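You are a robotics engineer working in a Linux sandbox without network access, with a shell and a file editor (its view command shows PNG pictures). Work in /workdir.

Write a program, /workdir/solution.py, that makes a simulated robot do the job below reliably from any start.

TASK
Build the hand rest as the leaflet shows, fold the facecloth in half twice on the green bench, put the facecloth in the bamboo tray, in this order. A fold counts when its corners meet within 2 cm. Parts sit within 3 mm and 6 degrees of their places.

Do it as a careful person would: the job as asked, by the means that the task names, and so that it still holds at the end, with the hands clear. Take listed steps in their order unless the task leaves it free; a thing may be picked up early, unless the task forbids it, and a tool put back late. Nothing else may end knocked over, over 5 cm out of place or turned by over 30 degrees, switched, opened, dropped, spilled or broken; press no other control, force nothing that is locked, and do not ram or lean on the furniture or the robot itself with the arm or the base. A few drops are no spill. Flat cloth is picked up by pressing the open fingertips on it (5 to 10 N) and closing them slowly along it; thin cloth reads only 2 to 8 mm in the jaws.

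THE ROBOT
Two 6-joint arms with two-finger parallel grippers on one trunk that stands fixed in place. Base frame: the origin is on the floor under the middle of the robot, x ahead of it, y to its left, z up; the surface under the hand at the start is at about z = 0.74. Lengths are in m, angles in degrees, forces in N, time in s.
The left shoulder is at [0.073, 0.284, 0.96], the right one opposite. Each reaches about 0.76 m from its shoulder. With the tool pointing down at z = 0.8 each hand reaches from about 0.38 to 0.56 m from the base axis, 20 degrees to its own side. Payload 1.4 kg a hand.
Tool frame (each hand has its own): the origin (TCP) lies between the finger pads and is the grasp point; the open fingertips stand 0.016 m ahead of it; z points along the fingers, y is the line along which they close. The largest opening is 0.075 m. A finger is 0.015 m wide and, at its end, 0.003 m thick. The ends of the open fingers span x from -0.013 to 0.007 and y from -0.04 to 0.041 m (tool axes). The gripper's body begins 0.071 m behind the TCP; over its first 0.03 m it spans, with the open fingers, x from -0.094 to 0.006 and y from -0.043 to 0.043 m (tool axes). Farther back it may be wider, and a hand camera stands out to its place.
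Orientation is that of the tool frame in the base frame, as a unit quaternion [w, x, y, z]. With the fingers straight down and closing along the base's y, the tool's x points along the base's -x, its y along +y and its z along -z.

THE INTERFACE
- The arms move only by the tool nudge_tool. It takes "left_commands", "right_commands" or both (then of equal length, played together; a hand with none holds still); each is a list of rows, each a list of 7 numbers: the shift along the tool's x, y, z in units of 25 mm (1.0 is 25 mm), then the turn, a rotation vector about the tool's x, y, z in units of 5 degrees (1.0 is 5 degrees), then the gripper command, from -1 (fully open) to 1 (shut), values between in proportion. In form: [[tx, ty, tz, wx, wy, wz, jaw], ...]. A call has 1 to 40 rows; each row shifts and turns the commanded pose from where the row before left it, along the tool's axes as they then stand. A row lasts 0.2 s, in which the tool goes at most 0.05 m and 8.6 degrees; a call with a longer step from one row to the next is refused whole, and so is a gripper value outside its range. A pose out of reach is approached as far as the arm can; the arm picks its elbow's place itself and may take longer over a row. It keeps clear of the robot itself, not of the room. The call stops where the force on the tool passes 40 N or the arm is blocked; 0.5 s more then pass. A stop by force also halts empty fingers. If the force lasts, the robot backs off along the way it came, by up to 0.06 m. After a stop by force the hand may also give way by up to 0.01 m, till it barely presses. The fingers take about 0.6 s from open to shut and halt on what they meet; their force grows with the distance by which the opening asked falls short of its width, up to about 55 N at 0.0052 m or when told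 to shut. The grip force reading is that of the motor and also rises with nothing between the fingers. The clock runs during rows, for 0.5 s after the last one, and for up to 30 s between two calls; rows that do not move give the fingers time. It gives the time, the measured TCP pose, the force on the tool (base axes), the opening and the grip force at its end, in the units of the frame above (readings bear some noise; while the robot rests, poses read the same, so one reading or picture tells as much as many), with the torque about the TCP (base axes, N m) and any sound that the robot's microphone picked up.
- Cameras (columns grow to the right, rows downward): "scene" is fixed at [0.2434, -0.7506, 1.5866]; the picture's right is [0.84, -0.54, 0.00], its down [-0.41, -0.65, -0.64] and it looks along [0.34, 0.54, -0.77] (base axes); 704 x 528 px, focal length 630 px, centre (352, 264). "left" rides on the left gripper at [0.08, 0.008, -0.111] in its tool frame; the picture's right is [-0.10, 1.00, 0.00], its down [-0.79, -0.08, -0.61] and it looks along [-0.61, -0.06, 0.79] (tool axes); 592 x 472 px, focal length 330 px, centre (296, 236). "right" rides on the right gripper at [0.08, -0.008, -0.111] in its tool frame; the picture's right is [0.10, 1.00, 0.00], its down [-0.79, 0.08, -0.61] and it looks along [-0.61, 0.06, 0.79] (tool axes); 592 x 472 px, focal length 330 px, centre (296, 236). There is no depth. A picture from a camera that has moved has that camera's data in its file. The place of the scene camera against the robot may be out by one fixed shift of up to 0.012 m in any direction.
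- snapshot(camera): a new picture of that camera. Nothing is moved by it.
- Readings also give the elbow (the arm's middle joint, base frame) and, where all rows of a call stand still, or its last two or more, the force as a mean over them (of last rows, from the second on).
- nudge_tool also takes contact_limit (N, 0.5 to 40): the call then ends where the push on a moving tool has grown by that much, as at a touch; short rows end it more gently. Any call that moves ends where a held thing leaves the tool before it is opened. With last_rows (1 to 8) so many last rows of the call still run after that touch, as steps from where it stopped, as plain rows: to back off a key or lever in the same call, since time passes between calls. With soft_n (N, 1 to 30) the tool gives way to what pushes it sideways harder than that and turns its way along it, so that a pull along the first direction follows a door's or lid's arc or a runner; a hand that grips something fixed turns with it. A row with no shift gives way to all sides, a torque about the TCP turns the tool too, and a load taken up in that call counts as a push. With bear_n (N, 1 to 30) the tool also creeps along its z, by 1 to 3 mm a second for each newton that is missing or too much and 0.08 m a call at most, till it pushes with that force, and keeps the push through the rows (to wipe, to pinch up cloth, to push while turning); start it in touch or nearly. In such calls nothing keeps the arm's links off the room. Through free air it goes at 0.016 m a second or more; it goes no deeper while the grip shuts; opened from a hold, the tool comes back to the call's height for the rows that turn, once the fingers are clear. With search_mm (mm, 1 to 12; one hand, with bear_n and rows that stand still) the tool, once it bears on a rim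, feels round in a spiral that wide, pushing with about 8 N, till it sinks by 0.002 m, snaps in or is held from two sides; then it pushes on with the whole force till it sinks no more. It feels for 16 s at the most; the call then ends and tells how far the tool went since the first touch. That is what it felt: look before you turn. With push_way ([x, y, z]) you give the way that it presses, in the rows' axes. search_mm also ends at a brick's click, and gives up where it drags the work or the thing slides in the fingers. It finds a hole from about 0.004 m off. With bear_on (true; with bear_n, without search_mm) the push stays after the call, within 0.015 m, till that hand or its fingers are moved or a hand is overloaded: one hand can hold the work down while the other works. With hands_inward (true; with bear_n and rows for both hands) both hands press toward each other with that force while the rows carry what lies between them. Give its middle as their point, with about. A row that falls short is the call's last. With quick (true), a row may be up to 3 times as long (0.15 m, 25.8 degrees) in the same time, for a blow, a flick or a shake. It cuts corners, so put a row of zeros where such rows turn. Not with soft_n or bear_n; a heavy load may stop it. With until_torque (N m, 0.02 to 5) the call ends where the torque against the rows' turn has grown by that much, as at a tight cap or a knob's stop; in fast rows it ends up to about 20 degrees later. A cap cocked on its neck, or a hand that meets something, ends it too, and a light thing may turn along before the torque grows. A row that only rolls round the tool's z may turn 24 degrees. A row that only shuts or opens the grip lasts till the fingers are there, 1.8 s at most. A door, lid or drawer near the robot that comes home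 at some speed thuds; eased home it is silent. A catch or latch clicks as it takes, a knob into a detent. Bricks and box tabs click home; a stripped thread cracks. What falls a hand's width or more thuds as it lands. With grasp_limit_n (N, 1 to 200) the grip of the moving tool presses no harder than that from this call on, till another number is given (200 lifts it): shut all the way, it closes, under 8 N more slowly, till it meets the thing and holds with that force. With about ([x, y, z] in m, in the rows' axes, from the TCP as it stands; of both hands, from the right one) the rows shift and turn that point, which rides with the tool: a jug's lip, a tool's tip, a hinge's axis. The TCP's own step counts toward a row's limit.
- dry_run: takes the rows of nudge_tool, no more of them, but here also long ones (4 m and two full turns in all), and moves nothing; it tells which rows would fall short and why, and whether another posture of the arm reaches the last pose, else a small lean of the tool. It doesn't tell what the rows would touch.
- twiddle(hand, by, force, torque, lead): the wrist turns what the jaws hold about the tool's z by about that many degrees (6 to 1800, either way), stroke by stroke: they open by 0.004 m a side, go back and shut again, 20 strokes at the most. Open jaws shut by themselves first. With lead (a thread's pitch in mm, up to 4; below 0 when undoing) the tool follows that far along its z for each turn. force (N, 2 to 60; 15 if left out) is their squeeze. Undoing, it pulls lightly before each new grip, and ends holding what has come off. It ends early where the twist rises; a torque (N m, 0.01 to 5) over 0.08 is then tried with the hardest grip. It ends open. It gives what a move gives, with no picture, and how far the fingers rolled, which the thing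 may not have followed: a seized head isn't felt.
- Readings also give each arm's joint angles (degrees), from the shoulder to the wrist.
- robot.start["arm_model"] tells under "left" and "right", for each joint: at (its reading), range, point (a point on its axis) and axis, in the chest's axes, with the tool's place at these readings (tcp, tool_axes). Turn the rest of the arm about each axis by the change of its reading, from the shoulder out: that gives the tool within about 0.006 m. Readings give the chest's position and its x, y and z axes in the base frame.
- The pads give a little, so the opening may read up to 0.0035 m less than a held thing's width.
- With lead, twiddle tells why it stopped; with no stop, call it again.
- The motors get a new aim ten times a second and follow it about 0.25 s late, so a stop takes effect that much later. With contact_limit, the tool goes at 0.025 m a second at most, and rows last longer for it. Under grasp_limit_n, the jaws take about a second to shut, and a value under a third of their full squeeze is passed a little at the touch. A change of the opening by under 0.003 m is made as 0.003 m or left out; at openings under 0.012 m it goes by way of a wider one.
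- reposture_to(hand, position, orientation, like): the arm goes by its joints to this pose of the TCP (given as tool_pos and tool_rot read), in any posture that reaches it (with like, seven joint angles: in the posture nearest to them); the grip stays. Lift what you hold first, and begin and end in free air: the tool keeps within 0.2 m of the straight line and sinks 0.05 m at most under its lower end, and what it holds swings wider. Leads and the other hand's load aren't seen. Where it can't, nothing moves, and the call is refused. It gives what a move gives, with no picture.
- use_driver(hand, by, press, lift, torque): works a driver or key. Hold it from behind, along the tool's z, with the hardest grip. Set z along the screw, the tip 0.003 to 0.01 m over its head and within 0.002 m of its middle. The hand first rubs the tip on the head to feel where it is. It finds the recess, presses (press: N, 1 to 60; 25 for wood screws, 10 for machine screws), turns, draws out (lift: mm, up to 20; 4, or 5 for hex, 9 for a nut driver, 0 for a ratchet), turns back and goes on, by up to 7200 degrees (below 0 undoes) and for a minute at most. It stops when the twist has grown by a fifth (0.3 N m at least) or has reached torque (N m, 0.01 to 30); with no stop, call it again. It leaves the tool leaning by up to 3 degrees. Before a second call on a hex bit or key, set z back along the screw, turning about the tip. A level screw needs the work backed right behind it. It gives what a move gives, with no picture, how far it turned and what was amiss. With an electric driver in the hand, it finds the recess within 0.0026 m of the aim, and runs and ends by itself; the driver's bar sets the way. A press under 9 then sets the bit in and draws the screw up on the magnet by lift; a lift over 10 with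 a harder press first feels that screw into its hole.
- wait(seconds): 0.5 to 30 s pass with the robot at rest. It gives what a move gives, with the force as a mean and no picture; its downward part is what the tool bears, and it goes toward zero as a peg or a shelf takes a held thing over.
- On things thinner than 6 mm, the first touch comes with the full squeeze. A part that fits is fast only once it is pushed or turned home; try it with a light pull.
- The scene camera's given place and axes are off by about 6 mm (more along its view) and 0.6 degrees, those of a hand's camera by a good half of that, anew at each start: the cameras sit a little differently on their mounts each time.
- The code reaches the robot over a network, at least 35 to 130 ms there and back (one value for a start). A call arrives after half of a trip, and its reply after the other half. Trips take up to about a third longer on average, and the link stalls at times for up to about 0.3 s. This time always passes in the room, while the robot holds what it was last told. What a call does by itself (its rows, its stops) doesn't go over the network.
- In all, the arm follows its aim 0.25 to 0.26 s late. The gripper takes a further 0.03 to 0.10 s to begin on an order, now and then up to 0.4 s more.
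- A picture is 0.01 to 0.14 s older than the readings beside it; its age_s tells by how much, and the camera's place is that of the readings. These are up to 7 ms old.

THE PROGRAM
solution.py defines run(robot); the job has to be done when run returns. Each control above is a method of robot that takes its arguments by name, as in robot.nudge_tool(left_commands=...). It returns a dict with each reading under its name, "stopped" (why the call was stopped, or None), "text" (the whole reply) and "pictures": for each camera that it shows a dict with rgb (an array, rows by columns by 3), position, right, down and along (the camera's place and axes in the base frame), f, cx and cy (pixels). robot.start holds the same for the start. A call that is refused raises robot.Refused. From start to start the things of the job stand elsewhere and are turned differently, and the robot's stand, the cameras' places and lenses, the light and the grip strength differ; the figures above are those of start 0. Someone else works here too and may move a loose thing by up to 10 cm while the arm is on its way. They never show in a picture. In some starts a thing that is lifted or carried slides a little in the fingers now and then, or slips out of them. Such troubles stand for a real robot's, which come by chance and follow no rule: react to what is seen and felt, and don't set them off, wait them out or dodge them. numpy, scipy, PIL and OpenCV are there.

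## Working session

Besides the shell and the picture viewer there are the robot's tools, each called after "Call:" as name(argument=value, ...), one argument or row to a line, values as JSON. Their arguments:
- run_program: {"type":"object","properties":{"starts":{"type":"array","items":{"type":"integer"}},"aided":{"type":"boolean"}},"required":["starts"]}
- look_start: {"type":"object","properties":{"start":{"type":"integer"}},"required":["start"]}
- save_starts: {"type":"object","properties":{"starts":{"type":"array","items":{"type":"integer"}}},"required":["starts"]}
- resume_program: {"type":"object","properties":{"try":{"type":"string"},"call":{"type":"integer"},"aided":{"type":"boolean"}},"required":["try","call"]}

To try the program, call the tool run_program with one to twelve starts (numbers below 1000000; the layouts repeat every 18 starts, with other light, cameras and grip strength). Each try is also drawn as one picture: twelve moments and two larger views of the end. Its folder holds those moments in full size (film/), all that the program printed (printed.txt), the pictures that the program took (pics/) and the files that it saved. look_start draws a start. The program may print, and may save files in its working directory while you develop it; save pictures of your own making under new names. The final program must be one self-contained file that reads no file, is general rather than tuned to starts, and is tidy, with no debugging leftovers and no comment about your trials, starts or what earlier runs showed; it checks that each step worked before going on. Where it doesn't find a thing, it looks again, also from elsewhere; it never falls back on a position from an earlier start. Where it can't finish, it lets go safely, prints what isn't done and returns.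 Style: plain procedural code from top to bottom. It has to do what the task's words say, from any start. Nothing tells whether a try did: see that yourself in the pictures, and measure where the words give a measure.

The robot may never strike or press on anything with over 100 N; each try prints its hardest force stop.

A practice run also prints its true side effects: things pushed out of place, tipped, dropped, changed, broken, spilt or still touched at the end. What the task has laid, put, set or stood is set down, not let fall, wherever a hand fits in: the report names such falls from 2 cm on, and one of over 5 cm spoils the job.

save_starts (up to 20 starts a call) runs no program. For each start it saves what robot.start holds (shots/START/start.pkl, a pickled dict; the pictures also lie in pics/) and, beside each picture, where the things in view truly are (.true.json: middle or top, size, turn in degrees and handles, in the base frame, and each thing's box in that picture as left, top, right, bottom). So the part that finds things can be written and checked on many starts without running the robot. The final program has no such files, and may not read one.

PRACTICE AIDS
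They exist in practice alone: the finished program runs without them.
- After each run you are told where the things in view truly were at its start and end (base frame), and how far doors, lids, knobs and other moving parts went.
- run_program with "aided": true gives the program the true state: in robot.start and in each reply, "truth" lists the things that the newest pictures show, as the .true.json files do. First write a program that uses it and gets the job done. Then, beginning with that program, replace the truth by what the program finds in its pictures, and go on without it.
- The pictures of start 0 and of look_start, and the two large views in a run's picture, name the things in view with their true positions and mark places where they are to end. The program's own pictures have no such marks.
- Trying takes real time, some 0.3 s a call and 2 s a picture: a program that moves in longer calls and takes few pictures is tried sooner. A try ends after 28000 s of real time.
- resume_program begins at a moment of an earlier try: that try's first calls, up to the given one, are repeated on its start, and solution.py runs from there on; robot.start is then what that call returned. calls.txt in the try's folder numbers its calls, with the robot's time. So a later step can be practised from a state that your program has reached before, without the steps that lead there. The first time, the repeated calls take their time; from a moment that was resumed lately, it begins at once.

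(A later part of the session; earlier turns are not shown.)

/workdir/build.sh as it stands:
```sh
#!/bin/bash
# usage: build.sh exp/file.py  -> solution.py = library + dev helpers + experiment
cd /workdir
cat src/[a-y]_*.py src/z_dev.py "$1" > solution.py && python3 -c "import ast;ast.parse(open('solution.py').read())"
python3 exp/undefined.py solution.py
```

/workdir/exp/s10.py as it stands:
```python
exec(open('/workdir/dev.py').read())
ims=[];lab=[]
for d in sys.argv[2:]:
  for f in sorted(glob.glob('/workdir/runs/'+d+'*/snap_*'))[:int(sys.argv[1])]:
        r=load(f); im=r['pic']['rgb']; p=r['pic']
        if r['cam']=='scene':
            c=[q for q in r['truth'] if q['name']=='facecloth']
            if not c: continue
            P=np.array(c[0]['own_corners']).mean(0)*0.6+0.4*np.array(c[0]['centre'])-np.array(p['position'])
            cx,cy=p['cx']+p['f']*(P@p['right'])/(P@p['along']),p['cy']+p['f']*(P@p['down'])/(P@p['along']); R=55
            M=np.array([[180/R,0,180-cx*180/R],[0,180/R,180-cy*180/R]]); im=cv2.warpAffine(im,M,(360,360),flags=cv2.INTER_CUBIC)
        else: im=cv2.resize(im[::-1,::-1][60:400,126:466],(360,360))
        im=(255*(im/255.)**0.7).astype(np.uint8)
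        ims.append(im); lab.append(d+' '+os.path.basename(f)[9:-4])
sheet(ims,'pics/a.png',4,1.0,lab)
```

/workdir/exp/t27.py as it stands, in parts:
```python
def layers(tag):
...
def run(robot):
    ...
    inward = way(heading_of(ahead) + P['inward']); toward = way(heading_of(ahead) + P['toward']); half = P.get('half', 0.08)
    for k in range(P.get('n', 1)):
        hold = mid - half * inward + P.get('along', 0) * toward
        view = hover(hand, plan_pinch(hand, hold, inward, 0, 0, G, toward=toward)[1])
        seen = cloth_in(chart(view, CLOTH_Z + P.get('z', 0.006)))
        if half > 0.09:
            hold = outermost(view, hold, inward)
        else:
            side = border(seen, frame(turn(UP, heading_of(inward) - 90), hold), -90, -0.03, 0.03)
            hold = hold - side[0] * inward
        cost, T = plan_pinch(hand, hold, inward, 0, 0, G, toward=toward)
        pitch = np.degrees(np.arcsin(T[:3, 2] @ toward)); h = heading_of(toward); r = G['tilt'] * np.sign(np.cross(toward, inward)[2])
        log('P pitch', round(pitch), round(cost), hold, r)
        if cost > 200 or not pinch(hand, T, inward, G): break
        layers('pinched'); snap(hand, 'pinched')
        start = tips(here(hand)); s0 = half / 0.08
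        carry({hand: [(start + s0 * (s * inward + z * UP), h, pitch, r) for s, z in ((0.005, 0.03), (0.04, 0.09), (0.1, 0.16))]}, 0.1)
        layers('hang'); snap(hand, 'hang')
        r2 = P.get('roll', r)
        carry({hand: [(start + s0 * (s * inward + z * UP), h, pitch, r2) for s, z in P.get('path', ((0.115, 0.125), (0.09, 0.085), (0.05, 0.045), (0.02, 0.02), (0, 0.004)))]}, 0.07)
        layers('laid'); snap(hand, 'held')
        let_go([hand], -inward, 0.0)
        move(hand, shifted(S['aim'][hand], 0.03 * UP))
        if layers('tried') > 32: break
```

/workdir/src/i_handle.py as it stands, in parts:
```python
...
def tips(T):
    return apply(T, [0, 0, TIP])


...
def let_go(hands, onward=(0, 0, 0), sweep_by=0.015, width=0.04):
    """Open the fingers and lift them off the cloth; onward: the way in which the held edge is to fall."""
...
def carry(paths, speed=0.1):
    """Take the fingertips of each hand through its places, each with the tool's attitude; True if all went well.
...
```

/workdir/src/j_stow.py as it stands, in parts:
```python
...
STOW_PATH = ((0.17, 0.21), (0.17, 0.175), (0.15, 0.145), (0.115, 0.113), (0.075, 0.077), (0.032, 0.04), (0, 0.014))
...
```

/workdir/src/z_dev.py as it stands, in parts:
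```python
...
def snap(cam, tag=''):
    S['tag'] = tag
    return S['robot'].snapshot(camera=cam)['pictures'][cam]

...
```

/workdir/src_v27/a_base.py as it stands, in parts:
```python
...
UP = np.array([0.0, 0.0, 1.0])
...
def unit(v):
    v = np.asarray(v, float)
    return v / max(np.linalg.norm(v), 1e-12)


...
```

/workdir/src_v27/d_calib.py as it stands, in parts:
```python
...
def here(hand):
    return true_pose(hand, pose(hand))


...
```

View /workdir/pics/a.png

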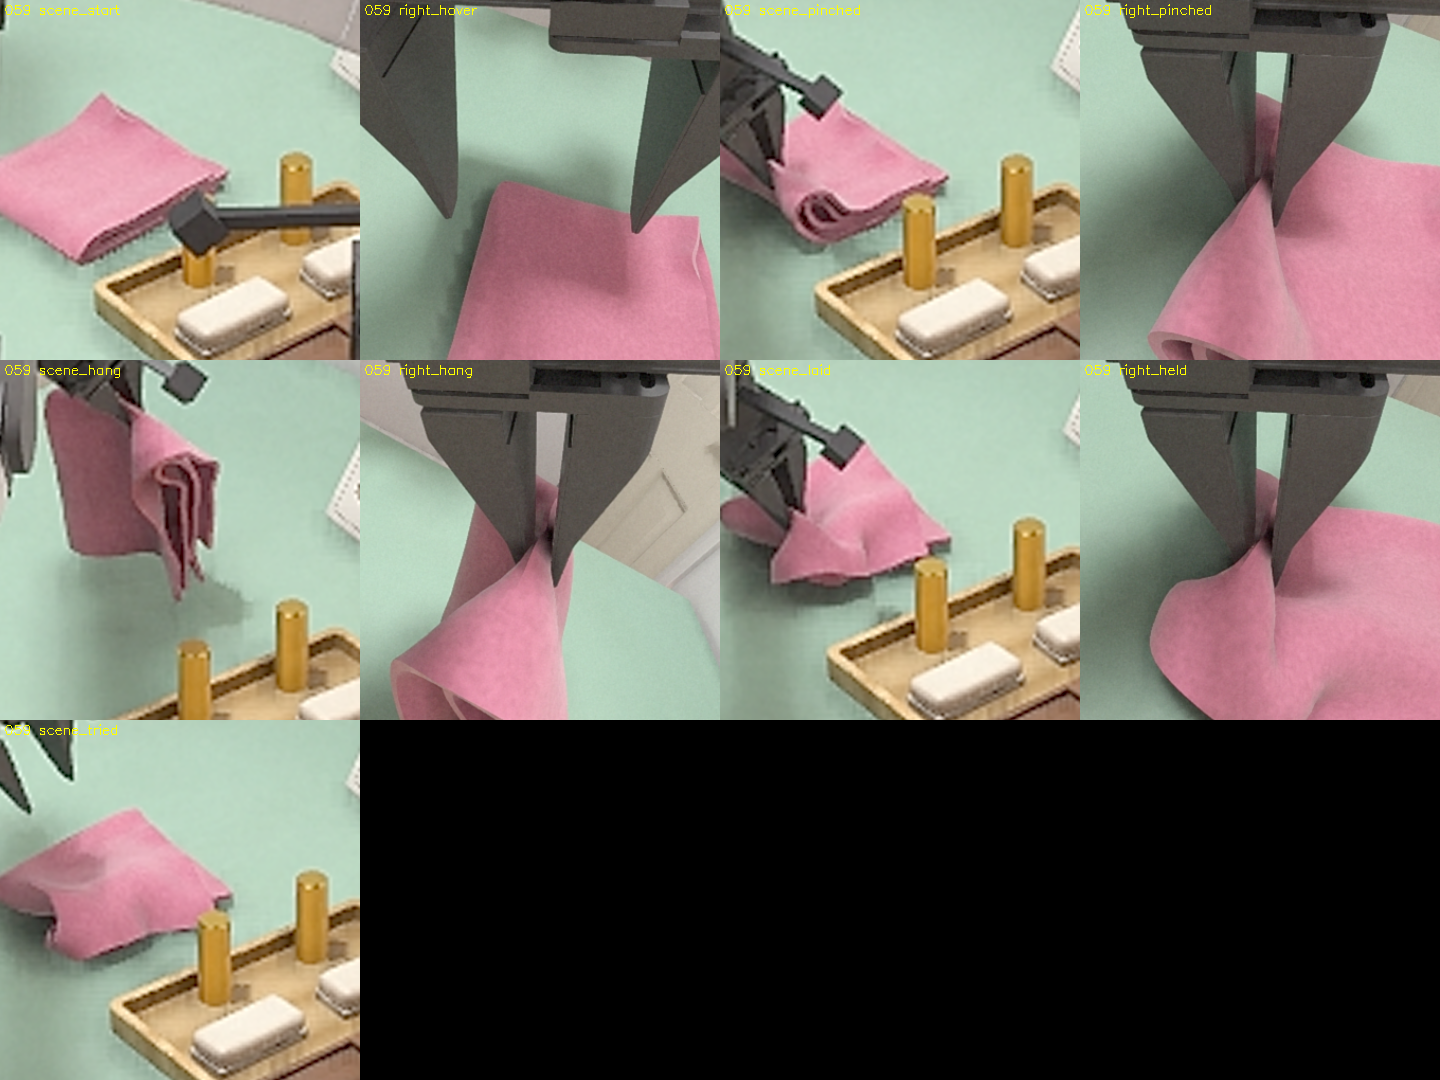

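```bash
cd /workdir && sed -n '/^def gather/,$p' exp/t22.py; for r in 051 052 053 054 055 056; do grep -hE "\] (L |PARAMS)" runs/${r}_start176/log.txt 2>/dev/null | cut -c10-130 | head -6; done; grep -hE "stage|cut short|touched" runs/045_start176/log.txt runs/050_start176/log.txt| cut -c1-130
```

```text
def gather(hand, T, force):
    unloaded = touch(hand, T)
    log('  touched', hand, mm(tips(here(hand)) - tips(T)), round(push(hand), 1))
    light = S["aim"][hand]
    move(hand, pressing(hand, -max(force - push(hand), 1.5) * UP), speed=0.04)
    pressed = S["aim"][hand]
    for width in np.linspace(MAX_OPENING, 0, 5)[1:]:
        if S["aim"][hand] is not pressed:
            move(hand, pressed, speed=0.05)
        play({hand: [shifted(pressed, 0.0005 * UP), pressed]}, {hand: [width + 0.009, width]})
        log('   stage', round(1000 * width), mm(tips(here(hand)) - tips(T)), S['now'][hand + '_contact_force'], opening(hand))
    move(hand, light, shifted(light, 0.01 * UP), speed=0.05)

def spread_out(hand, T, force):
    touch(hand, T)
    log('  touched', hand, mm(tips(here(hand)) - tips(T)), round(push(hand), 1))
    light = S["aim"][hand]
    move(hand, pressing(hand, -max(force - push(hand), 1.5) * UP), speed=0.04)
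    pressed = S["aim"][hand]
    for width in np.linspace(0.015, MAX_OPENING, 4)[1:]:
        if S["aim"][hand] is not pressed:
            move(hand, pressed, speed=0.05)
        play({hand: [shifted(pressed, 0.0005 * UP), pressed]}, {hand: [width - 0.01, width]})
        log('   stage', round(1000 * width), mm(tips(here(hand)) - tips(T)), S['now'][hand + '_contact_force'], opening(hand))
    move(hand, light, shifted(light, 0.01 * UP), speed=0.05)

def run(robot):
    S['pending'] = robot; S['now'] = robot.start
    P = next_params()
    globals()['cshow'] = lambda *a: None
    hand = 'right'; corners = box_of(S['cloth']); ahead, left = axes_of(corners)
    layers('start'); park('left')
    for k in range(P.get('n', 1)):
        c = cloth(); mid = np.array([*c['centre'][:2], 0]) if k else corners.mean(0) * [1, 1, 0]
        h = heading_of(ahead) + P.get('yaw', 0)
        p = mid + P.get('a', 0) * ahead + P.get('b', 0) * left + (BENCH_Z + 0.016) * UP
        pitch = next(q for q in range(0, 50, 5) if slack(hand, down_pose(p, h, q) @ frame(np.eye(3), -TIP * UP)) > 8 or q == 45)
        T = down_pose(p, h, pitch) @ frame(np.eye(3), -TIP * UP)
        log('P pitch', pitch, round(slack(hand, T)))
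        travel(hand, shifted(T, 0.05 * UP), width=MAX_OPENING, speed=0.25)
        grip = dict(PINCH, width=P.get('w', 0.074), tilt=0, draw=0, above=0.016, force=P.get('F', 10), most=0.04)
        gather(hand, T, P['F'])
        layers('pinched')
        start = tips(here(hand))
        carry({hand: [(start + P.get('up', 0.13) * UP - 0.05 * ahead, h, pitch)]}, 0.08)
        layers('hang')
        carry({hand: [(p + 0.07 * UP - 0.02 * ahead, h, pitch), (p + P.get('end', 0.025) * UP, h, pitch)]}, 0.06)
        spread_out(hand, T, P['R'])
        rise(hand, 0.07)
        if layers('tried') > 32: break
PARAMS src='042_start176', F=12, R=8, yaw=90
L start    (  0   0   3) ( 14   4   9) ( 13   0  14) ( -5  -1  20) sides 18 [567.  -4.] o75.1
L pinched  (  0   0   3) ( 11   4   6) ( 14   1  11) (  3   1  28) sides 11 [538.  -2.] o14.8
L hang     (  0   0 110) ( 15   3 114) ( 19   0 123) ( 22   1 151) sides 22 [474.  -4.] o14.8
L tried    (  0   0   3) ( 78  -1   3) ( 76  -6   8) ( 57 -10  14) sides 78 [502.  -1.] o74.7
PARAMS src='042_start176'
L start    (  0   0   3) ( 14   4   9) ( 13   0  14) ( -5  -1  20) sides 18 [567.  -4.] o75.1
L left     (  0   0   3) ( 13   7   9) ( 13   3  14) ( -4  -3  20) sides 18 [563. 108.] o75.1
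L right    (  0   0   3) ( 14   4   9) ( 13  -1  14) ( -6  -3  20) sides 19 [562. -10.] o75.1
PARAMS src='042_start176', F=14, yaw=90, dx=0.035
L start    (  0   0   3) ( 14   4   9) ( 13   0  14) ( -5  -1  20) sides 18 [567.  -4.] o75.1
L pinched  (  0   0   3) (  9   3   7) ( 12   1  12) ( -4   0  27) sides 16 [537.  -5.] o14.8
L hang     (  0   0  78) ( 14   2  83) ( 18  -1  91) ( 17  -1 124) sides 17 [499.   7.] o14.8
L laid     (  0   0   3) (  8   4   6) (  9   1  12) ( -3   2  35) sides 12 [494.  13.] o14.8
L tried    (  0   0   3) (  8   3   7) ( 12   0  11) ( -9  -4  20) sides 21 [509.  10.] o75.1
PARAMS src='042_start176', F=14
L start    (  0   0   3) ( 14   4   9) ( 13   0  14) ( -5  -1  20) sides 18 [567.  -4.] o75.1
L pinched  (  0   0   3) ( 13  10   9) ( 11   6  14) ( -7   7  19) sides 18 [565.   6.] o12.6
L hang     (  0   0  36) ( 57  22  90) ( 57  11  98) ( 40  11 104) sides 61 [471.  38.] o12.6
L laid     (  0   0  13) ( 48  48   3) ( 46  36  12) ( 28  33  20) sides 67 [484.   9.] o12.6
L tried    (  0   0   3) ( 39  49   3) ( 42  35  13) ( 25  30  23) sides 62 [490.   3.] o75.1
PARAMS src='042_start176', F=13, yaw=90, dx=0.04, a=-0.02
L start    (  0   0   3) ( 14   4   9) ( 13   0  14) ( -5  -1  20) sides 18 [567.  -4.] o75.1
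L pinched  (  0   0   3) ( 13   6   8) ( 12   2  14) (  0   1  20) sides 14 [549.   2.] o14.1
L hang     (  0   0  53) ( 28  -5  70) ( 41  -9  82) ( 31 -10 106) sides 32 [478.  13.] o14.1
L laid     (  0   0   3) ( 35  -1   3) ( 36  -3  10) ( 21  -3  20) sides 35 [474.   9.] o13.7
L tried    (  0   0   3) ( 37  -4   3) ( 39  -6   8) ( 23  -6  20) sides 37 [485.  10.] o74.7
PARAMS src='042_start176', F=13, yaw=90, dx=0.02, a=0.012, b=-0.015
L start    (  0   0   3) ( 14   4   9) ( 13   0  14) ( -5  -1  20) sides 18 [567.  -4.] o75.1
L pinched  (  0   0   3) ( -1   0   9) (  2   1  19) ( -5   4  34) sides 7 [547.  -1.] o14.4
L hang     (  0   0  82) ( 11  -1 100) ( 15  -1 113) ( 13   6 133) sides 14 [495.  10.] o14.4
L laid     (  0   0   3) ( 13  -2   4) ( 18  -3  20) ( 15   4  40) sides 15 [487.  16.] o14.1
L tried    (  0   0   3) ( 24   2   5) ( 33   4  17) (  1  -9  64) sides 34 [489.   7.] o75.1
[ 326.5]   touched right [ 1.7  1.4 -0.4] 4.2
[ 331.0]   cut short: stopped in row 4 (right hand): the held thing left the tool; the commanded pose is now the
[ 327.3]   touched right [ 0.1  0.4 -1.4] 4.2
[ 331.8]    stage 56 [-1.6  0.2 -8.5] [-1.4, -1.0, 15.8] 0.0559
[ 333.0]    stage 38 [-1.2  0.7 -8.4] [-0.7, -0.5, 15.5] 0.0377
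[ 334.3]    stage 19 [-1.   1.1 -8.6] [-0.7, -1.1, 15.2] 0.0211
[ 335.8]    stage 0 [-1.1  2.2 -8.5] [-0.4, 1.1, 15.6] 0.0148
[ 349.0]   touched right [6.2 2.2 8.1] 2.2
[ 356.9]    stage 35 [ 2.  -1.7 -3.7] [1.2, 0.2, 5.7] 0.0352
[ 358.3]    stage 55 [ 1.6 -1.1 -3.8] [4.4, 4.2, 7.0] 0.0548
[ 359.5]    stage 75 [ 0.9 -3.1 -3.6] [-1.5, -1.3, 7.0] 0.0747
```

```bash
cd /workdir && cat src/a_base.py | sed -n 1,253p
```

```text
import re

import cv2
import numpy as np
from scipy import ndimage
from scipy.optimize import least_squares
from scipy.spatial.transform import Rotation
from scipy.stats import theilslopes

UP = np.array([0.0, 0.0, 1.0])
HANDS = ("left", "right")
MAX_OPENING = 0.075
TIP = 0.016
S = {}


class Unfinished(Exception):
    """A step that could not be brought about."""


# ---------------------------------------------------------------- geometry

def unit(v):
    v = np.asarray(v, float)
    return v / max(np.linalg.norm(v), 1e-12)


def wrap(angle, period=360.0):
    return (angle + period / 2) % period - period / 2


def way(heading):
    return np.array([np.cos(np.radians(heading)), np.sin(np.radians(heading)), 0.0])


def heading_of(v):
    return float(np.degrees(np.arctan2(v[1], v[0])))


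def turn(axis, degrees):
    return Rotation.from_rotvec(unit(axis) * np.radians(degrees)).as_matrix()


def ramp(value, zero, one):
    return np.clip((value - zero) / (one - zero), 0, 1)


def rotvec(R):
    return Rotation.from_matrix(R).as_rotvec()


def frame(R, p):
    T = np.eye(4)
    T[:3, :3] = R
    T[:3, 3] = p
    return T


def inverse(T):
    return frame(T[:3, :3].T, -T[:3, :3].T @ T[:3, 3])


def apply(T, points):
    return np.asarray(points, float) @ T[:3, :3].T + T[:3, 3]


def shifted(T, v):
    return frame(T[:3, :3], T[:3, 3] + v)


def nudge(x):
    """The pose for a shift and a rotation vector."""
    return frame(Rotation.from_rotvec(x[3:]).as_matrix(), x[:3])


def offset(A, B):
    """The shift and rotation vector, in A's axes, that lead to B."""
    D = inverse(A) @ B
    return np.concatenate([D[:3, 3], rotvec(D[:3, :3])])


def spread(*sizes):
    """Covariance of a pose from its three shifts (m) and three turns (degrees)."""
    return np.diag((np.concatenate([sizes[:3], np.radians(sizes[3:])]) + 1e-7) ** 2)


def blend(A, B, s):
    R = A[:3, :3] @ Rotation.from_rotvec(s * rotvec(A[:3, :3].T @ B[:3, :3])).as_matrix()
    return frame(R, (1 - s) * A[:3, 3] + s * B[:3, 3])


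def down_pose(p, heading, pitch=0.0, roll=0.0):
    """Fingers down, camera looking along heading; pitch swings the tips that way, roll to its left."""
    ahead, left = way(heading), way(heading + 90)
    R = np.column_stack([-ahead, left, -UP])
    return frame(turn(ahead, roll) @ turn(left, -pitch) @ R, p)


# ---------------------------------------------------------------- arm model

def read_arm_model(start):
    chest = frame(np.array(start["chest axes"]).T, start["chest position"])
    S["arm"] = {}
    for hand in HANDS:
        model = start["arm_model"][hand]
        P, A, at = apply(chest, model["point"]), np.array(model["axis"]), model["at"]
        wrist = P[5] + A[5] * np.dot(P[6] - P[5], A[5])
        upper, fore = P[3] - P[1], P[4] - P[3]
        bend = np.degrees(np.arccos(np.dot(unit(upper), unit(fore))))
        S["arm"][hand] = dict(
            base=np.array([P[0][0], P[0][1], P[1][2]]), offset=np.linalg.norm((P[1] - P[0])[:2]),
            links=[np.linalg.norm(v) for v in (upper, fore, wrist - P[4])],
            wrist=np.array(model["tool_axes"]) @ (wrist - apply(chest, model["tcp"])),
            kink=at[3] - bend, range=np.array(model["range"])[[0, 1, 3, 4, 5, 6]], sign=A[0][2])


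def joints(hand, T):
    """Joint angles for a tool pose and the length by which the arm could still stretch."""
    arm = S["arm"][hand]
    l1, l2, l3 = arm["links"]
    z = T[:3, 2]
    w = apply(T, arm["wrist"]) - arm["base"]
    azimuth = heading_of(w)
    out, side = way(azimuth), way(azimuth + 90)
    slope = np.arctan2(z @ out, z[2]) % (2 * np.pi)
    r = w @ out - arm["offset"] - l3 * np.sin(slope)
    h = w[2] - l3 * np.cos(slope)
    d = np.hypot(r, h)
    bend = np.arccos(np.clip((d * d - l1 * l1 - l2 * l2) / (2 * l1 * l2), -1, 1))
    q2 = np.degrees(np.arctan2(r, h) - np.arctan2(l2 * np.sin(bend), l1 + l2 * np.cos(bend)))
    q3 = np.degrees(bend) + arm["kink"]
    q5 = 90 - np.degrees(np.arcsin(np.clip(z @ side, -1, 1))) * arm["sign"]
    y0 = unit(side - z * (z @ side))
    q6 = np.degrees(np.arctan2(np.cross(y0, T[:3, 1]) @ z, y0 @ T[:3, 1])) * arm["sign"]
    return np.array([azimuth * arm["sign"], q2, q3, np.degrees(slope) - q2 - q3, q5, q6]), l1 + l2 - d


def tool_at(hand, q):
    """The tool pose for these joint angles."""
    arm = S["arm"][hand]
    out, side = way(q[0] * arm["sign"]), way(q[0] * arm["sign"] + 90)
    slopes = np.radians([q[1], q[1] + q[2] - arm["kink"], q[1] + q[2] + q[3]])
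    links = np.outer(np.sin(slopes), out) + np.outer(np.cos(slopes), UP)
    swing = np.radians(90 - q[4]) * arm["sign"]
    z = np.cos(swing) * links[2] + np.sin(swing) * side
    y = turn(z, q[5] * arm["sign"]) @ unit(side - z * (z @ side))
    R = np.column_stack([np.cross(y, z), y, z])
    return frame(R, arm["base"] + arm["offset"] * out + arm["links"] @ links - R @ arm["wrist"])


def joint_axes(hand, T):
    """A point on each joint's axis and its direction, with the tool at T."""
    arm = S["arm"][hand]
    l1, l2, l3 = arm["links"]
    q = joints(hand, T)[0]
    out, side = way(q[0] * arm["sign"]), way(q[0] * arm["sign"] + 90)
    link = lambda angle: np.sin(np.radians(angle)) * out + np.cos(np.radians(angle)) * UP
    shoulder, wrist = arm["base"] + arm["offset"] * out, apply(T, arm["wrist"])
    last = link(q[1] + q[2] + q[3])
    points = [arm["base"], shoulder, shoulder + l1 * link(q[1]), wrist - l3 * last, wrist, wrist]
    return np.array(points), np.array([UP, side, side, side, np.cross(side, last), T[:3, 2]])


def bent(hand, T, angles):
    """The tool's pose once the joints have turned on by these angles (radians)."""
    points, axes = joint_axes(hand, T)
    for point, R in zip(points[::-1], Rotation.from_rotvec(axes * angles[:, None]).as_matrix()[::-1]):
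        T = frame(R, point - R @ point) @ T
    return T


# ---------------------------------------------------------------- moving

def take(reply):
    S["now"] = reply
    return reply


def pose(hand):
    w, x, y, z = S["now"][hand + "_tool_rot"]
    return frame(Rotation.from_quat([x, y, z, w]).as_matrix(), S["now"][hand + "_tool_pos"])


def opening(hand):
    return S["now"][hand + "_opening"]


def jaw_value(width):
    return float(np.clip(1 - 2 * width / MAX_OPENING, -1, 1))


def row(A, B, width):
    D = inverse(A) @ B
    return [*map(float, D[:3, 3] / 0.025), *map(float, np.degrees(rotvec(D[:3, :3])) / 5), jaw_value(width)]


def play(paths, widths=None, **options):
    """Run each hand through its list of commanded poses, one a row."""
    rows = {}
    for hand, path in paths.items():
        asked = np.broadcast_to((widths or {}).get(hand, S["jaw"][hand]), len(path))
        rows[hand] = [row(A, B, w) for A, B, w in zip([S["aim"][hand]] + list(path), path, asked)]
        S["jaw"][hand] = float(asked[-1])
    count = len(next(iter(rows.values())))
    for first in range(0, count, 40):
        reply = take(S["robot"].nudge_tool(**{h + "_commands": r[first:first + 40] for h, r in rows.items()}, **options))
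        reply["short"] = re.findall(r"(left|right) hand out of reach.*?row (\d+).*?short by ([\d.]+) m", reply["text"])
        if reply["stopped"] or reply["short"]:
            log_cut(reply)  #dev
            break
    played = min(first + int(reply["short"][0][1]), count) if reply["short"] else count
    for hand, path in paths.items():
        S["aim"][hand] = pose(hand) if reply["stopped"] or options.get("bear_n") else path[played - 1]
    for hand, _, length in reply["short"]:
        lack = S["aim"][hand][:3, 3] - pose(hand)[:3, 3]
        S["aim"][hand] = shifted(pose(hand), max(np.linalg.norm(lack) - float(length), 0) * unit(lack))
    return reply


def route(legs, speed, spin=30.0):
    """For each hand, poses along straight legs through its goals, in step with each other and eased at both ends."""
    knots = {hand: [S["aim"][hand]] + list(goals) for hand, goals in legs.items()}
    times = np.max([[max(np.linalg.norm(B[:3, 3] - A[:3, 3]) / speed, np.degrees(np.linalg.norm(offset(A, B)[3:])) / spin, 1e-6)
                     for A, B in zip(poses, poses[1:])] for poses in knots.values()], axis=0)
    ends = np.concatenate([[0], np.cumsum(times)])
    n = int(np.ceil(ends[-1] / 0.2)) + 2
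    steps = np.minimum(np.minimum(np.arange(n) + 1, n - np.arange(n)), 2.0) ** 1.3
    stages = np.interp(np.cumsum(steps) / steps.sum() * ends[-1], ends, np.arange(len(ends)) - 1e-9)
    return {hand: [blend(poses[int(s)], poses[int(s) + 1], s % 1) for s in stages] for hand, poses in knots.items()}


def sweep(hand, A, B):
    """Poses from A to B with the joints turning evenly."""
    a, b = joints(hand, A)[0], joints(hand, B)[0]
    return [tool_at(hand, a + s * (b - a)) for s in np.linspace(0, 1, int(np.abs(b - a).max() / 8) + 3)[1:-1]] + [B]


def move(hand, *goals, speed=0.18, width=None, **options):
    return play(route({hand: goals}, speed), None if width is None else {hand: width}, **options)


def set_jaws(hand, width, rows=1, **options):
    widths = np.linspace(S["jaw"][hand], width, rows + 1)[1:]
    return play({hand: [S["aim"][hand]] * rows}, {hand: widths}, **options)


def begin(robot):
    S.clear()
    S["robot"] = robot
    take(robot.start)
    read_arm_model(robot.start)
    S["aim"] = {hand: pose(hand) for hand in HANDS}
    S["jaw"] = {hand: MAX_OPENING for hand in HANDS}
```

```bash
cd /workdir && python3 - <<'E'
s=open('exp/t27.py').read()
a=s.index("        start = tips(here(hand)); s0"); b=s.index("        layers('laid')")
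s=s[:a]+'''        start = tips(here(hand)); back = unit(0.11 * inward - np.sign(P['along']) * 0.124 * toward)
        top = start + 0.17 * back + 0.2 * UP
        carry({hand: [(start + (top - start) * [s ** 1.5, s ** 1.5, s], h, pitch, r) for s in (0.2, 0.5, 0.75, 1)]}, 0.1)
        layers('hang'); snap(hand, 'hang')
        carry({hand: [(start + s * back + (z - 0.014) * UP - P.get('more', 0) * back * (s < 0.05), h, pitch, r) for s, z in STOW_PATH]}, 0.07)
'''+s[b:]
s=s.replace("let_go([hand], -inward, 0.0)","let_go([hand], -back, 0.0)").replace("-90, -0.03, 0.03)","-90, -0.02, 0.02)")
open('exp/t28.py','w').write(s)
E
./build.sh exp/t28.py | tail -1 | cut -c1-200
cat > exp/queue.txt <<'E'
src='042_start176', inward=0, toward=90, along=0.045
src='042_start176', inward=0, toward=90, along=-0.045
E
grep -hE "stage|cut short|touched|shut" runs/044_start176/log.txt | cut -c1-130
```

```text
[ 323.4]   touched right [ 2.7 -1.1  1. ] 1.8
[ 326.1]    stage 55 [-1.2 -1.2 -2.9] [-3.6, -3.1, 6.9] 0.0555 17.5
[ 327.1]    stage 48 [-1.5 -3.2 -4.5] [-2.5, -3.1, 5.3] 0.0481 17.2
[ 328.1]    stage 41 [ 0.6  1.5 -5.5] [-2.2, -2.7, 6.0] 0.0403 17.6
[ 329.1]    stage 34 [ 1.2  2.4 -6.6] [-4.3, -4.6, 7.5] 0.0337 18.2
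[ 330.3]    stage 27 [ 1.8  2.5 -7. ] [-4.0, -4.0, 7.7] 0.0274 18.7
[ 331.3]    stage 20 [ 2.4  2.5 -6.6] [0.5, -0.7, 7.8] 0.0196 19.6
[ 333.1]   cut short: stopped in row 2 (right hand): the held thing left the tool; the commanded pose is now the
[ 333.1]    stage 13 [9.3 5.1 3.3] [0.8, 0.5, 0.1] 0.0133 20.9
[ 334.6]   shut right [11.1 28.3  8.3] [-0.7, 1.0, 1.7] 0.0081
```

Call:
resume_program(
  try="042_start176",
  call=184,
  aided=true,
)

```text
start 176: the program ran to its end; ended at 352 s after 31 calls; force stops 0; side effects: none; picture: runs/060_start176/film.png
truly, at the start (base frame, m): walnut bridge middle [0.494, -0.233, 0.756], turned 174.0 degrees; brass leg middle [0.559, -0.098, 0.782], turned -7.0 degrees; brass leg middle [0.47, -0.088, 0.782], turned -7.0 degrees; wrist cushion middle [0.559, -0.163, 0.759], turned 171.0 degrees; wrist cushion middle [0.446, -0.15, 0.759], turned 175.0 degrees; facecloth middle [0.527, 0.176, 0.755], its own corners [[0.461, 0.195, 0.743], [0.442, 0.087, 0.752], [0.649, 0.195, 0.743], [0.52, 0.343, 0.745]], 48% lying open; green bench top [0.627, -0.003, 0.74], turned -90.0 degrees; bamboo tray top [0.5, -0.177, 0.747], turned 173.0 degrees; bamboo tray middle [0.497, -0.208, 0.751], turned 173.0 degrees
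truly, at the end (base frame, m): walnut bridge middle [0.494, -0.233, 0.756], turned 174.0 degrees; brass leg middle [0.559, -0.098, 0.782], turned -7.0 degrees; brass leg middle [0.47, -0.088, 0.782], turned -7.0 degrees; wrist cushion middle [0.559, -0.163, 0.759], turned 171.0 degrees; wrist cushion middle [0.446, -0.15, 0.759], turned 175.0 degrees; facecloth middle [0.504, 0.054, 0.752], its own corners [[0.545, -0.025, 0.76], [0.567, -0.022, 0.758], [0.56, -0.03, 0.75], [0.548, -0.039, 0.748]], 27% lying open; green bench top [0.627, -0.003, 0.74], turned -90.0 degrees; bamboo tray top [0.5, -0.177, 0.747], turned 173.0 degrees; bamboo tray middle [0.497, -0.208, 0.751], turned 173.0 degrees; hand rest leaflet middle [0.812, -0.156, 0.873], turned -104.0 degrees
```

```bash
cd /workdir && grep -hE "\] (L |P |PARAMS)|cut short" runs/060_start176/log.txt; rm -f pics/a.png; python3 exp/s10.py 12 060
```

```text
[ 312.1] PARAMS src='042_start176', inward=0, toward=90, along=0.045
[ 312.1] L start    (  0   0   3) ( 14   4   9) ( 13   0  14) ( -5  -1  20) sides 18 [567.  -4.] o75.1
[ 320.0] P pitch 15 16 [0.41   0.1112 0.744 ] -16.0
[ 338.2] L pinched  (  0   0   3) ( 14   3   9) ( 13  -1  14) ( -6  -2  20) sides 19 [566.  -5.] o8.5
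[ 342.3] L hang     (  0   0  57) ( 18   3  58) ( 27  -3  60) ( 24 -18  92) sides 30 [540. -67.] o8.1
[ 347.4] L laid     (  0   0   8) ( 13   9  10) ( 20  17  18) ( -3  11  20) sides 23 [548. -38.] o8.1
[ 352.3] L tried    (  0   0   8) ( 12   9  10) ( 19  17  18) ( -3  14  20) sides 22 [548. -39.] o40.3
```

View /workdir/pics/a.png

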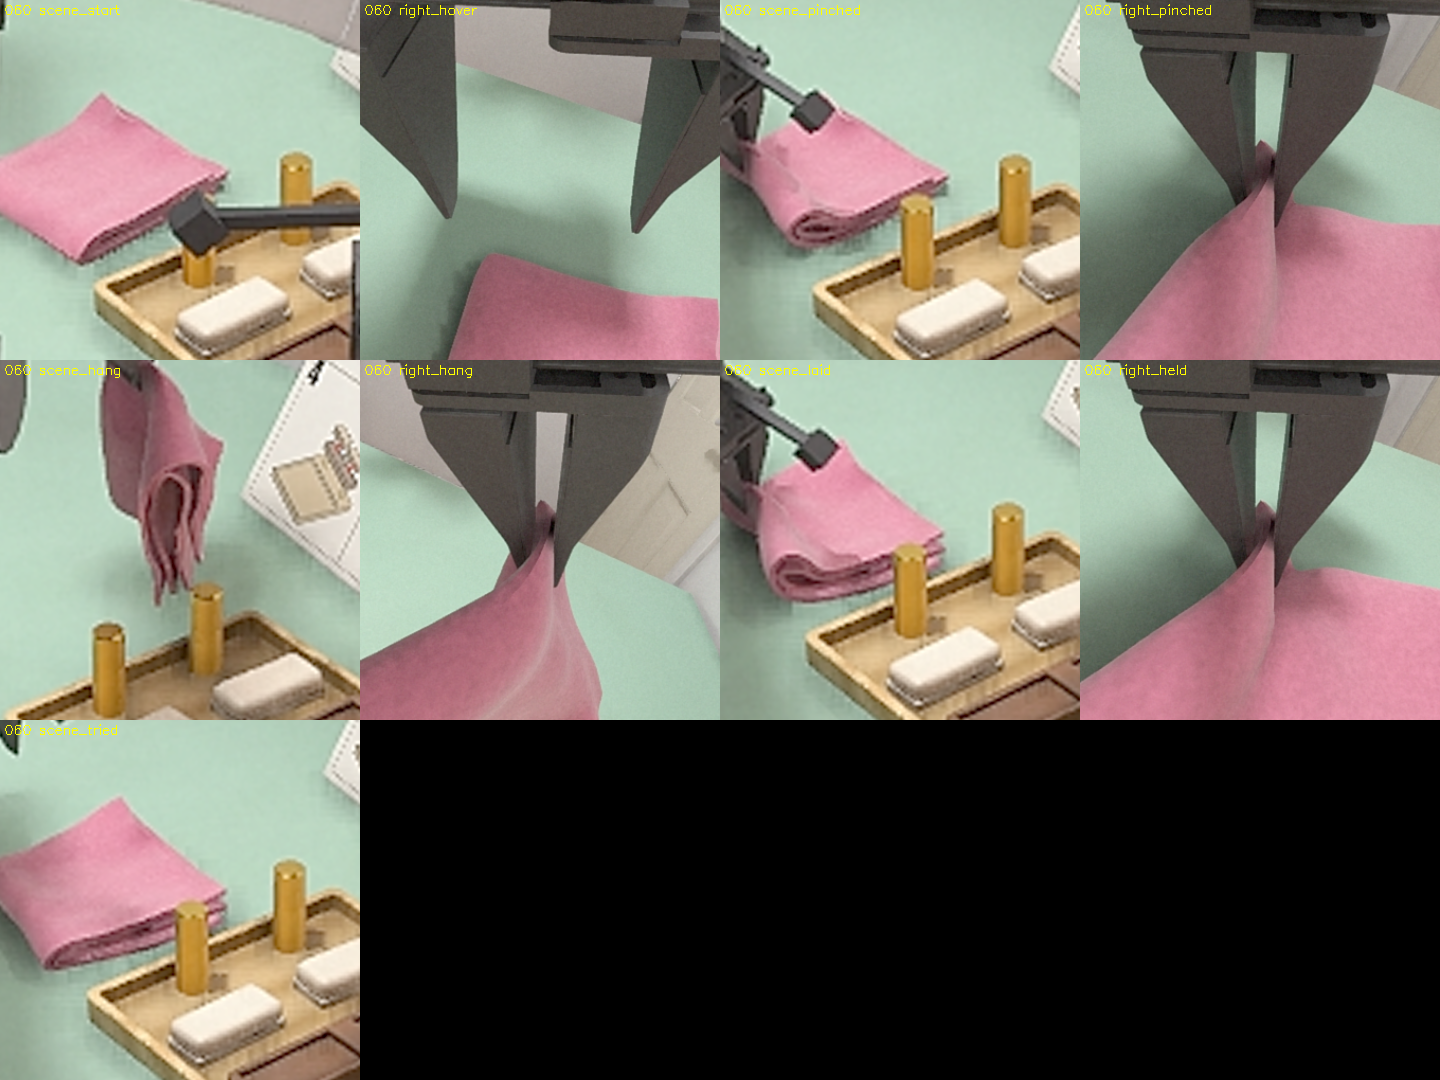

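```bash
cd /workdir && python3 - <<'E'
s=open('exp/t27.py').read()
a=s.index("        start = tips(here(hand)); s0"); b=s.index("        layers('laid')")
s=s[:a]+'''        start = tips(here(hand)); back = inward; end = start + np.array([-0.02, 0.035, 0]) * (1 - k)
        top = end + 0.18 * back + 0.21 * UP
        carry({hand: [(start + (top - start) * [s ** 1.2, s ** 1.2, s], h, pitch, r) for s in (0.2, 0.5, 0.75, 1)]}, 0.1)
        layers('hang'); snap(hand, 'hang')
        r2 = P.get('roll', r)
        carry({hand: [(end + 1.07 * (s * back + (z - 0.014) * UP), h, pitch, r2) for s, z in P.get('path', STOW_PATH)]}, 0.07)
        mid = mid + (end - start)
'''+s[b:]
open('exp/t29.py','w').write(s)
E
./build.sh exp/t29.py | tail -1 | cut -c1-200
cat > exp/queue.txt <<'E'
src='042_start176', inward=-45, toward=45, half=0.113, grip=dict(deeper=0.022)
E
```

```text
(no output)
```

Call:
resume_program(
  try="042_start176",
  call=184,
  aided=true,
)

```text
start 176: the program ran to its end; ended at 351 s after 30 calls; force stops 0; side effects: none; picture: runs/061_start176/film.png
truly, at the start (base frame, m): walnut bridge middle [0.494, -0.233, 0.756], turned 174.0 degrees; brass leg middle [0.559, -0.098, 0.782], turned -7.0 degrees; brass leg middle [0.47, -0.088, 0.782], turned -7.0 degrees; wrist cushion middle [0.559, -0.163, 0.759], turned 171.0 degrees; wrist cushion middle [0.446, -0.15, 0.759], turned 175.0 degrees; facecloth middle [0.527, 0.176, 0.755], its own corners [[0.461, 0.195, 0.743], [0.442, 0.087, 0.752], [0.649, 0.195, 0.743], [0.52, 0.343, 0.745]], 48% lying open; green bench top [0.627, -0.003, 0.74], turned -90.0 degrees; bamboo tray top [0.5, -0.177, 0.747], turned 173.0 degrees; bamboo tray middle [0.497, -0.208, 0.751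], turned 173.0 degrees
truly, at the end (base frame, m): walnut bridge middle [0.494, -0.233, 0.756], turned 174.0 degrees; brass leg middle [0.559, -0.098, 0.782], turned -7.0 degrees; brass leg middle [0.47, -0.088, 0.782], turned -7.0 degrees; wrist cushion middle [0.559, -0.163, 0.759], turned 171.0 degrees; wrist cushion middle [0.446, -0.15, 0.759], turned 175.0 degrees; facecloth middle [0.477, 0.09, 0.756], its own corners [[0.532, 0.012, 0.758], [0.565, 0.025, 0.746], [0.537, 0.029, 0.746], [0.522, 0.019, 0.744]], 27% lying open; green bench top [0.627, -0.003, 0.74], turned -90.0 degrees; bamboo tray top [0.5, -0.177, 0.747], turned 173.0 degrees; bamboo tray middle [0.497, -0.208, 0.751], turned 173.0 degrees
```

```bash
cd /workdir && grep -hE "\] (L |P |PARAMS)|cut short" runs/061_start176/log.txt; rm -f pics/a.png; python3 exp/s10.py 12 061
```

```text
[ 312.1] PARAMS src='042_start176', inward=-45, toward=45, half=0.113, grip=dict(deeper=0.022)
[ 312.1] L start    (  0   0   3) ( 14   4   9) ( 13   0  14) ( -5  -1  20) sides 18 [567.  -4.] o75.1
[ 318.8] P pitch 25 25 [0.415 0.145 0.744] -16.0
[ 337.0] L pinched  (  0   0   3) ( 13   4   9) ( 12   0  14) ( -6  -2  20) sides 18 [567.  -5.] o7.8
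[ 340.9] L hang     (  0   0  31) ( 13  11  36) ( 40  10  43) ( 26  -9  66) sides 27 [534.  22.] o7.8
[ 346.3] L laid     (  0   0   4) ( 15  10   6) ( 44   6   5) ( 15  -8  18) sides 32 [523.  17.] o7.8
[ 351.2]   cut short: ['the arm would meet the other arm; short by 0.016 m and 0.0 degrees']
[ 351.2] L tried    (  0   0   4) ( 15  10   6) ( 43   6   6) ( 10  -7  18) sides 35 [522.  19.] o40.3
```

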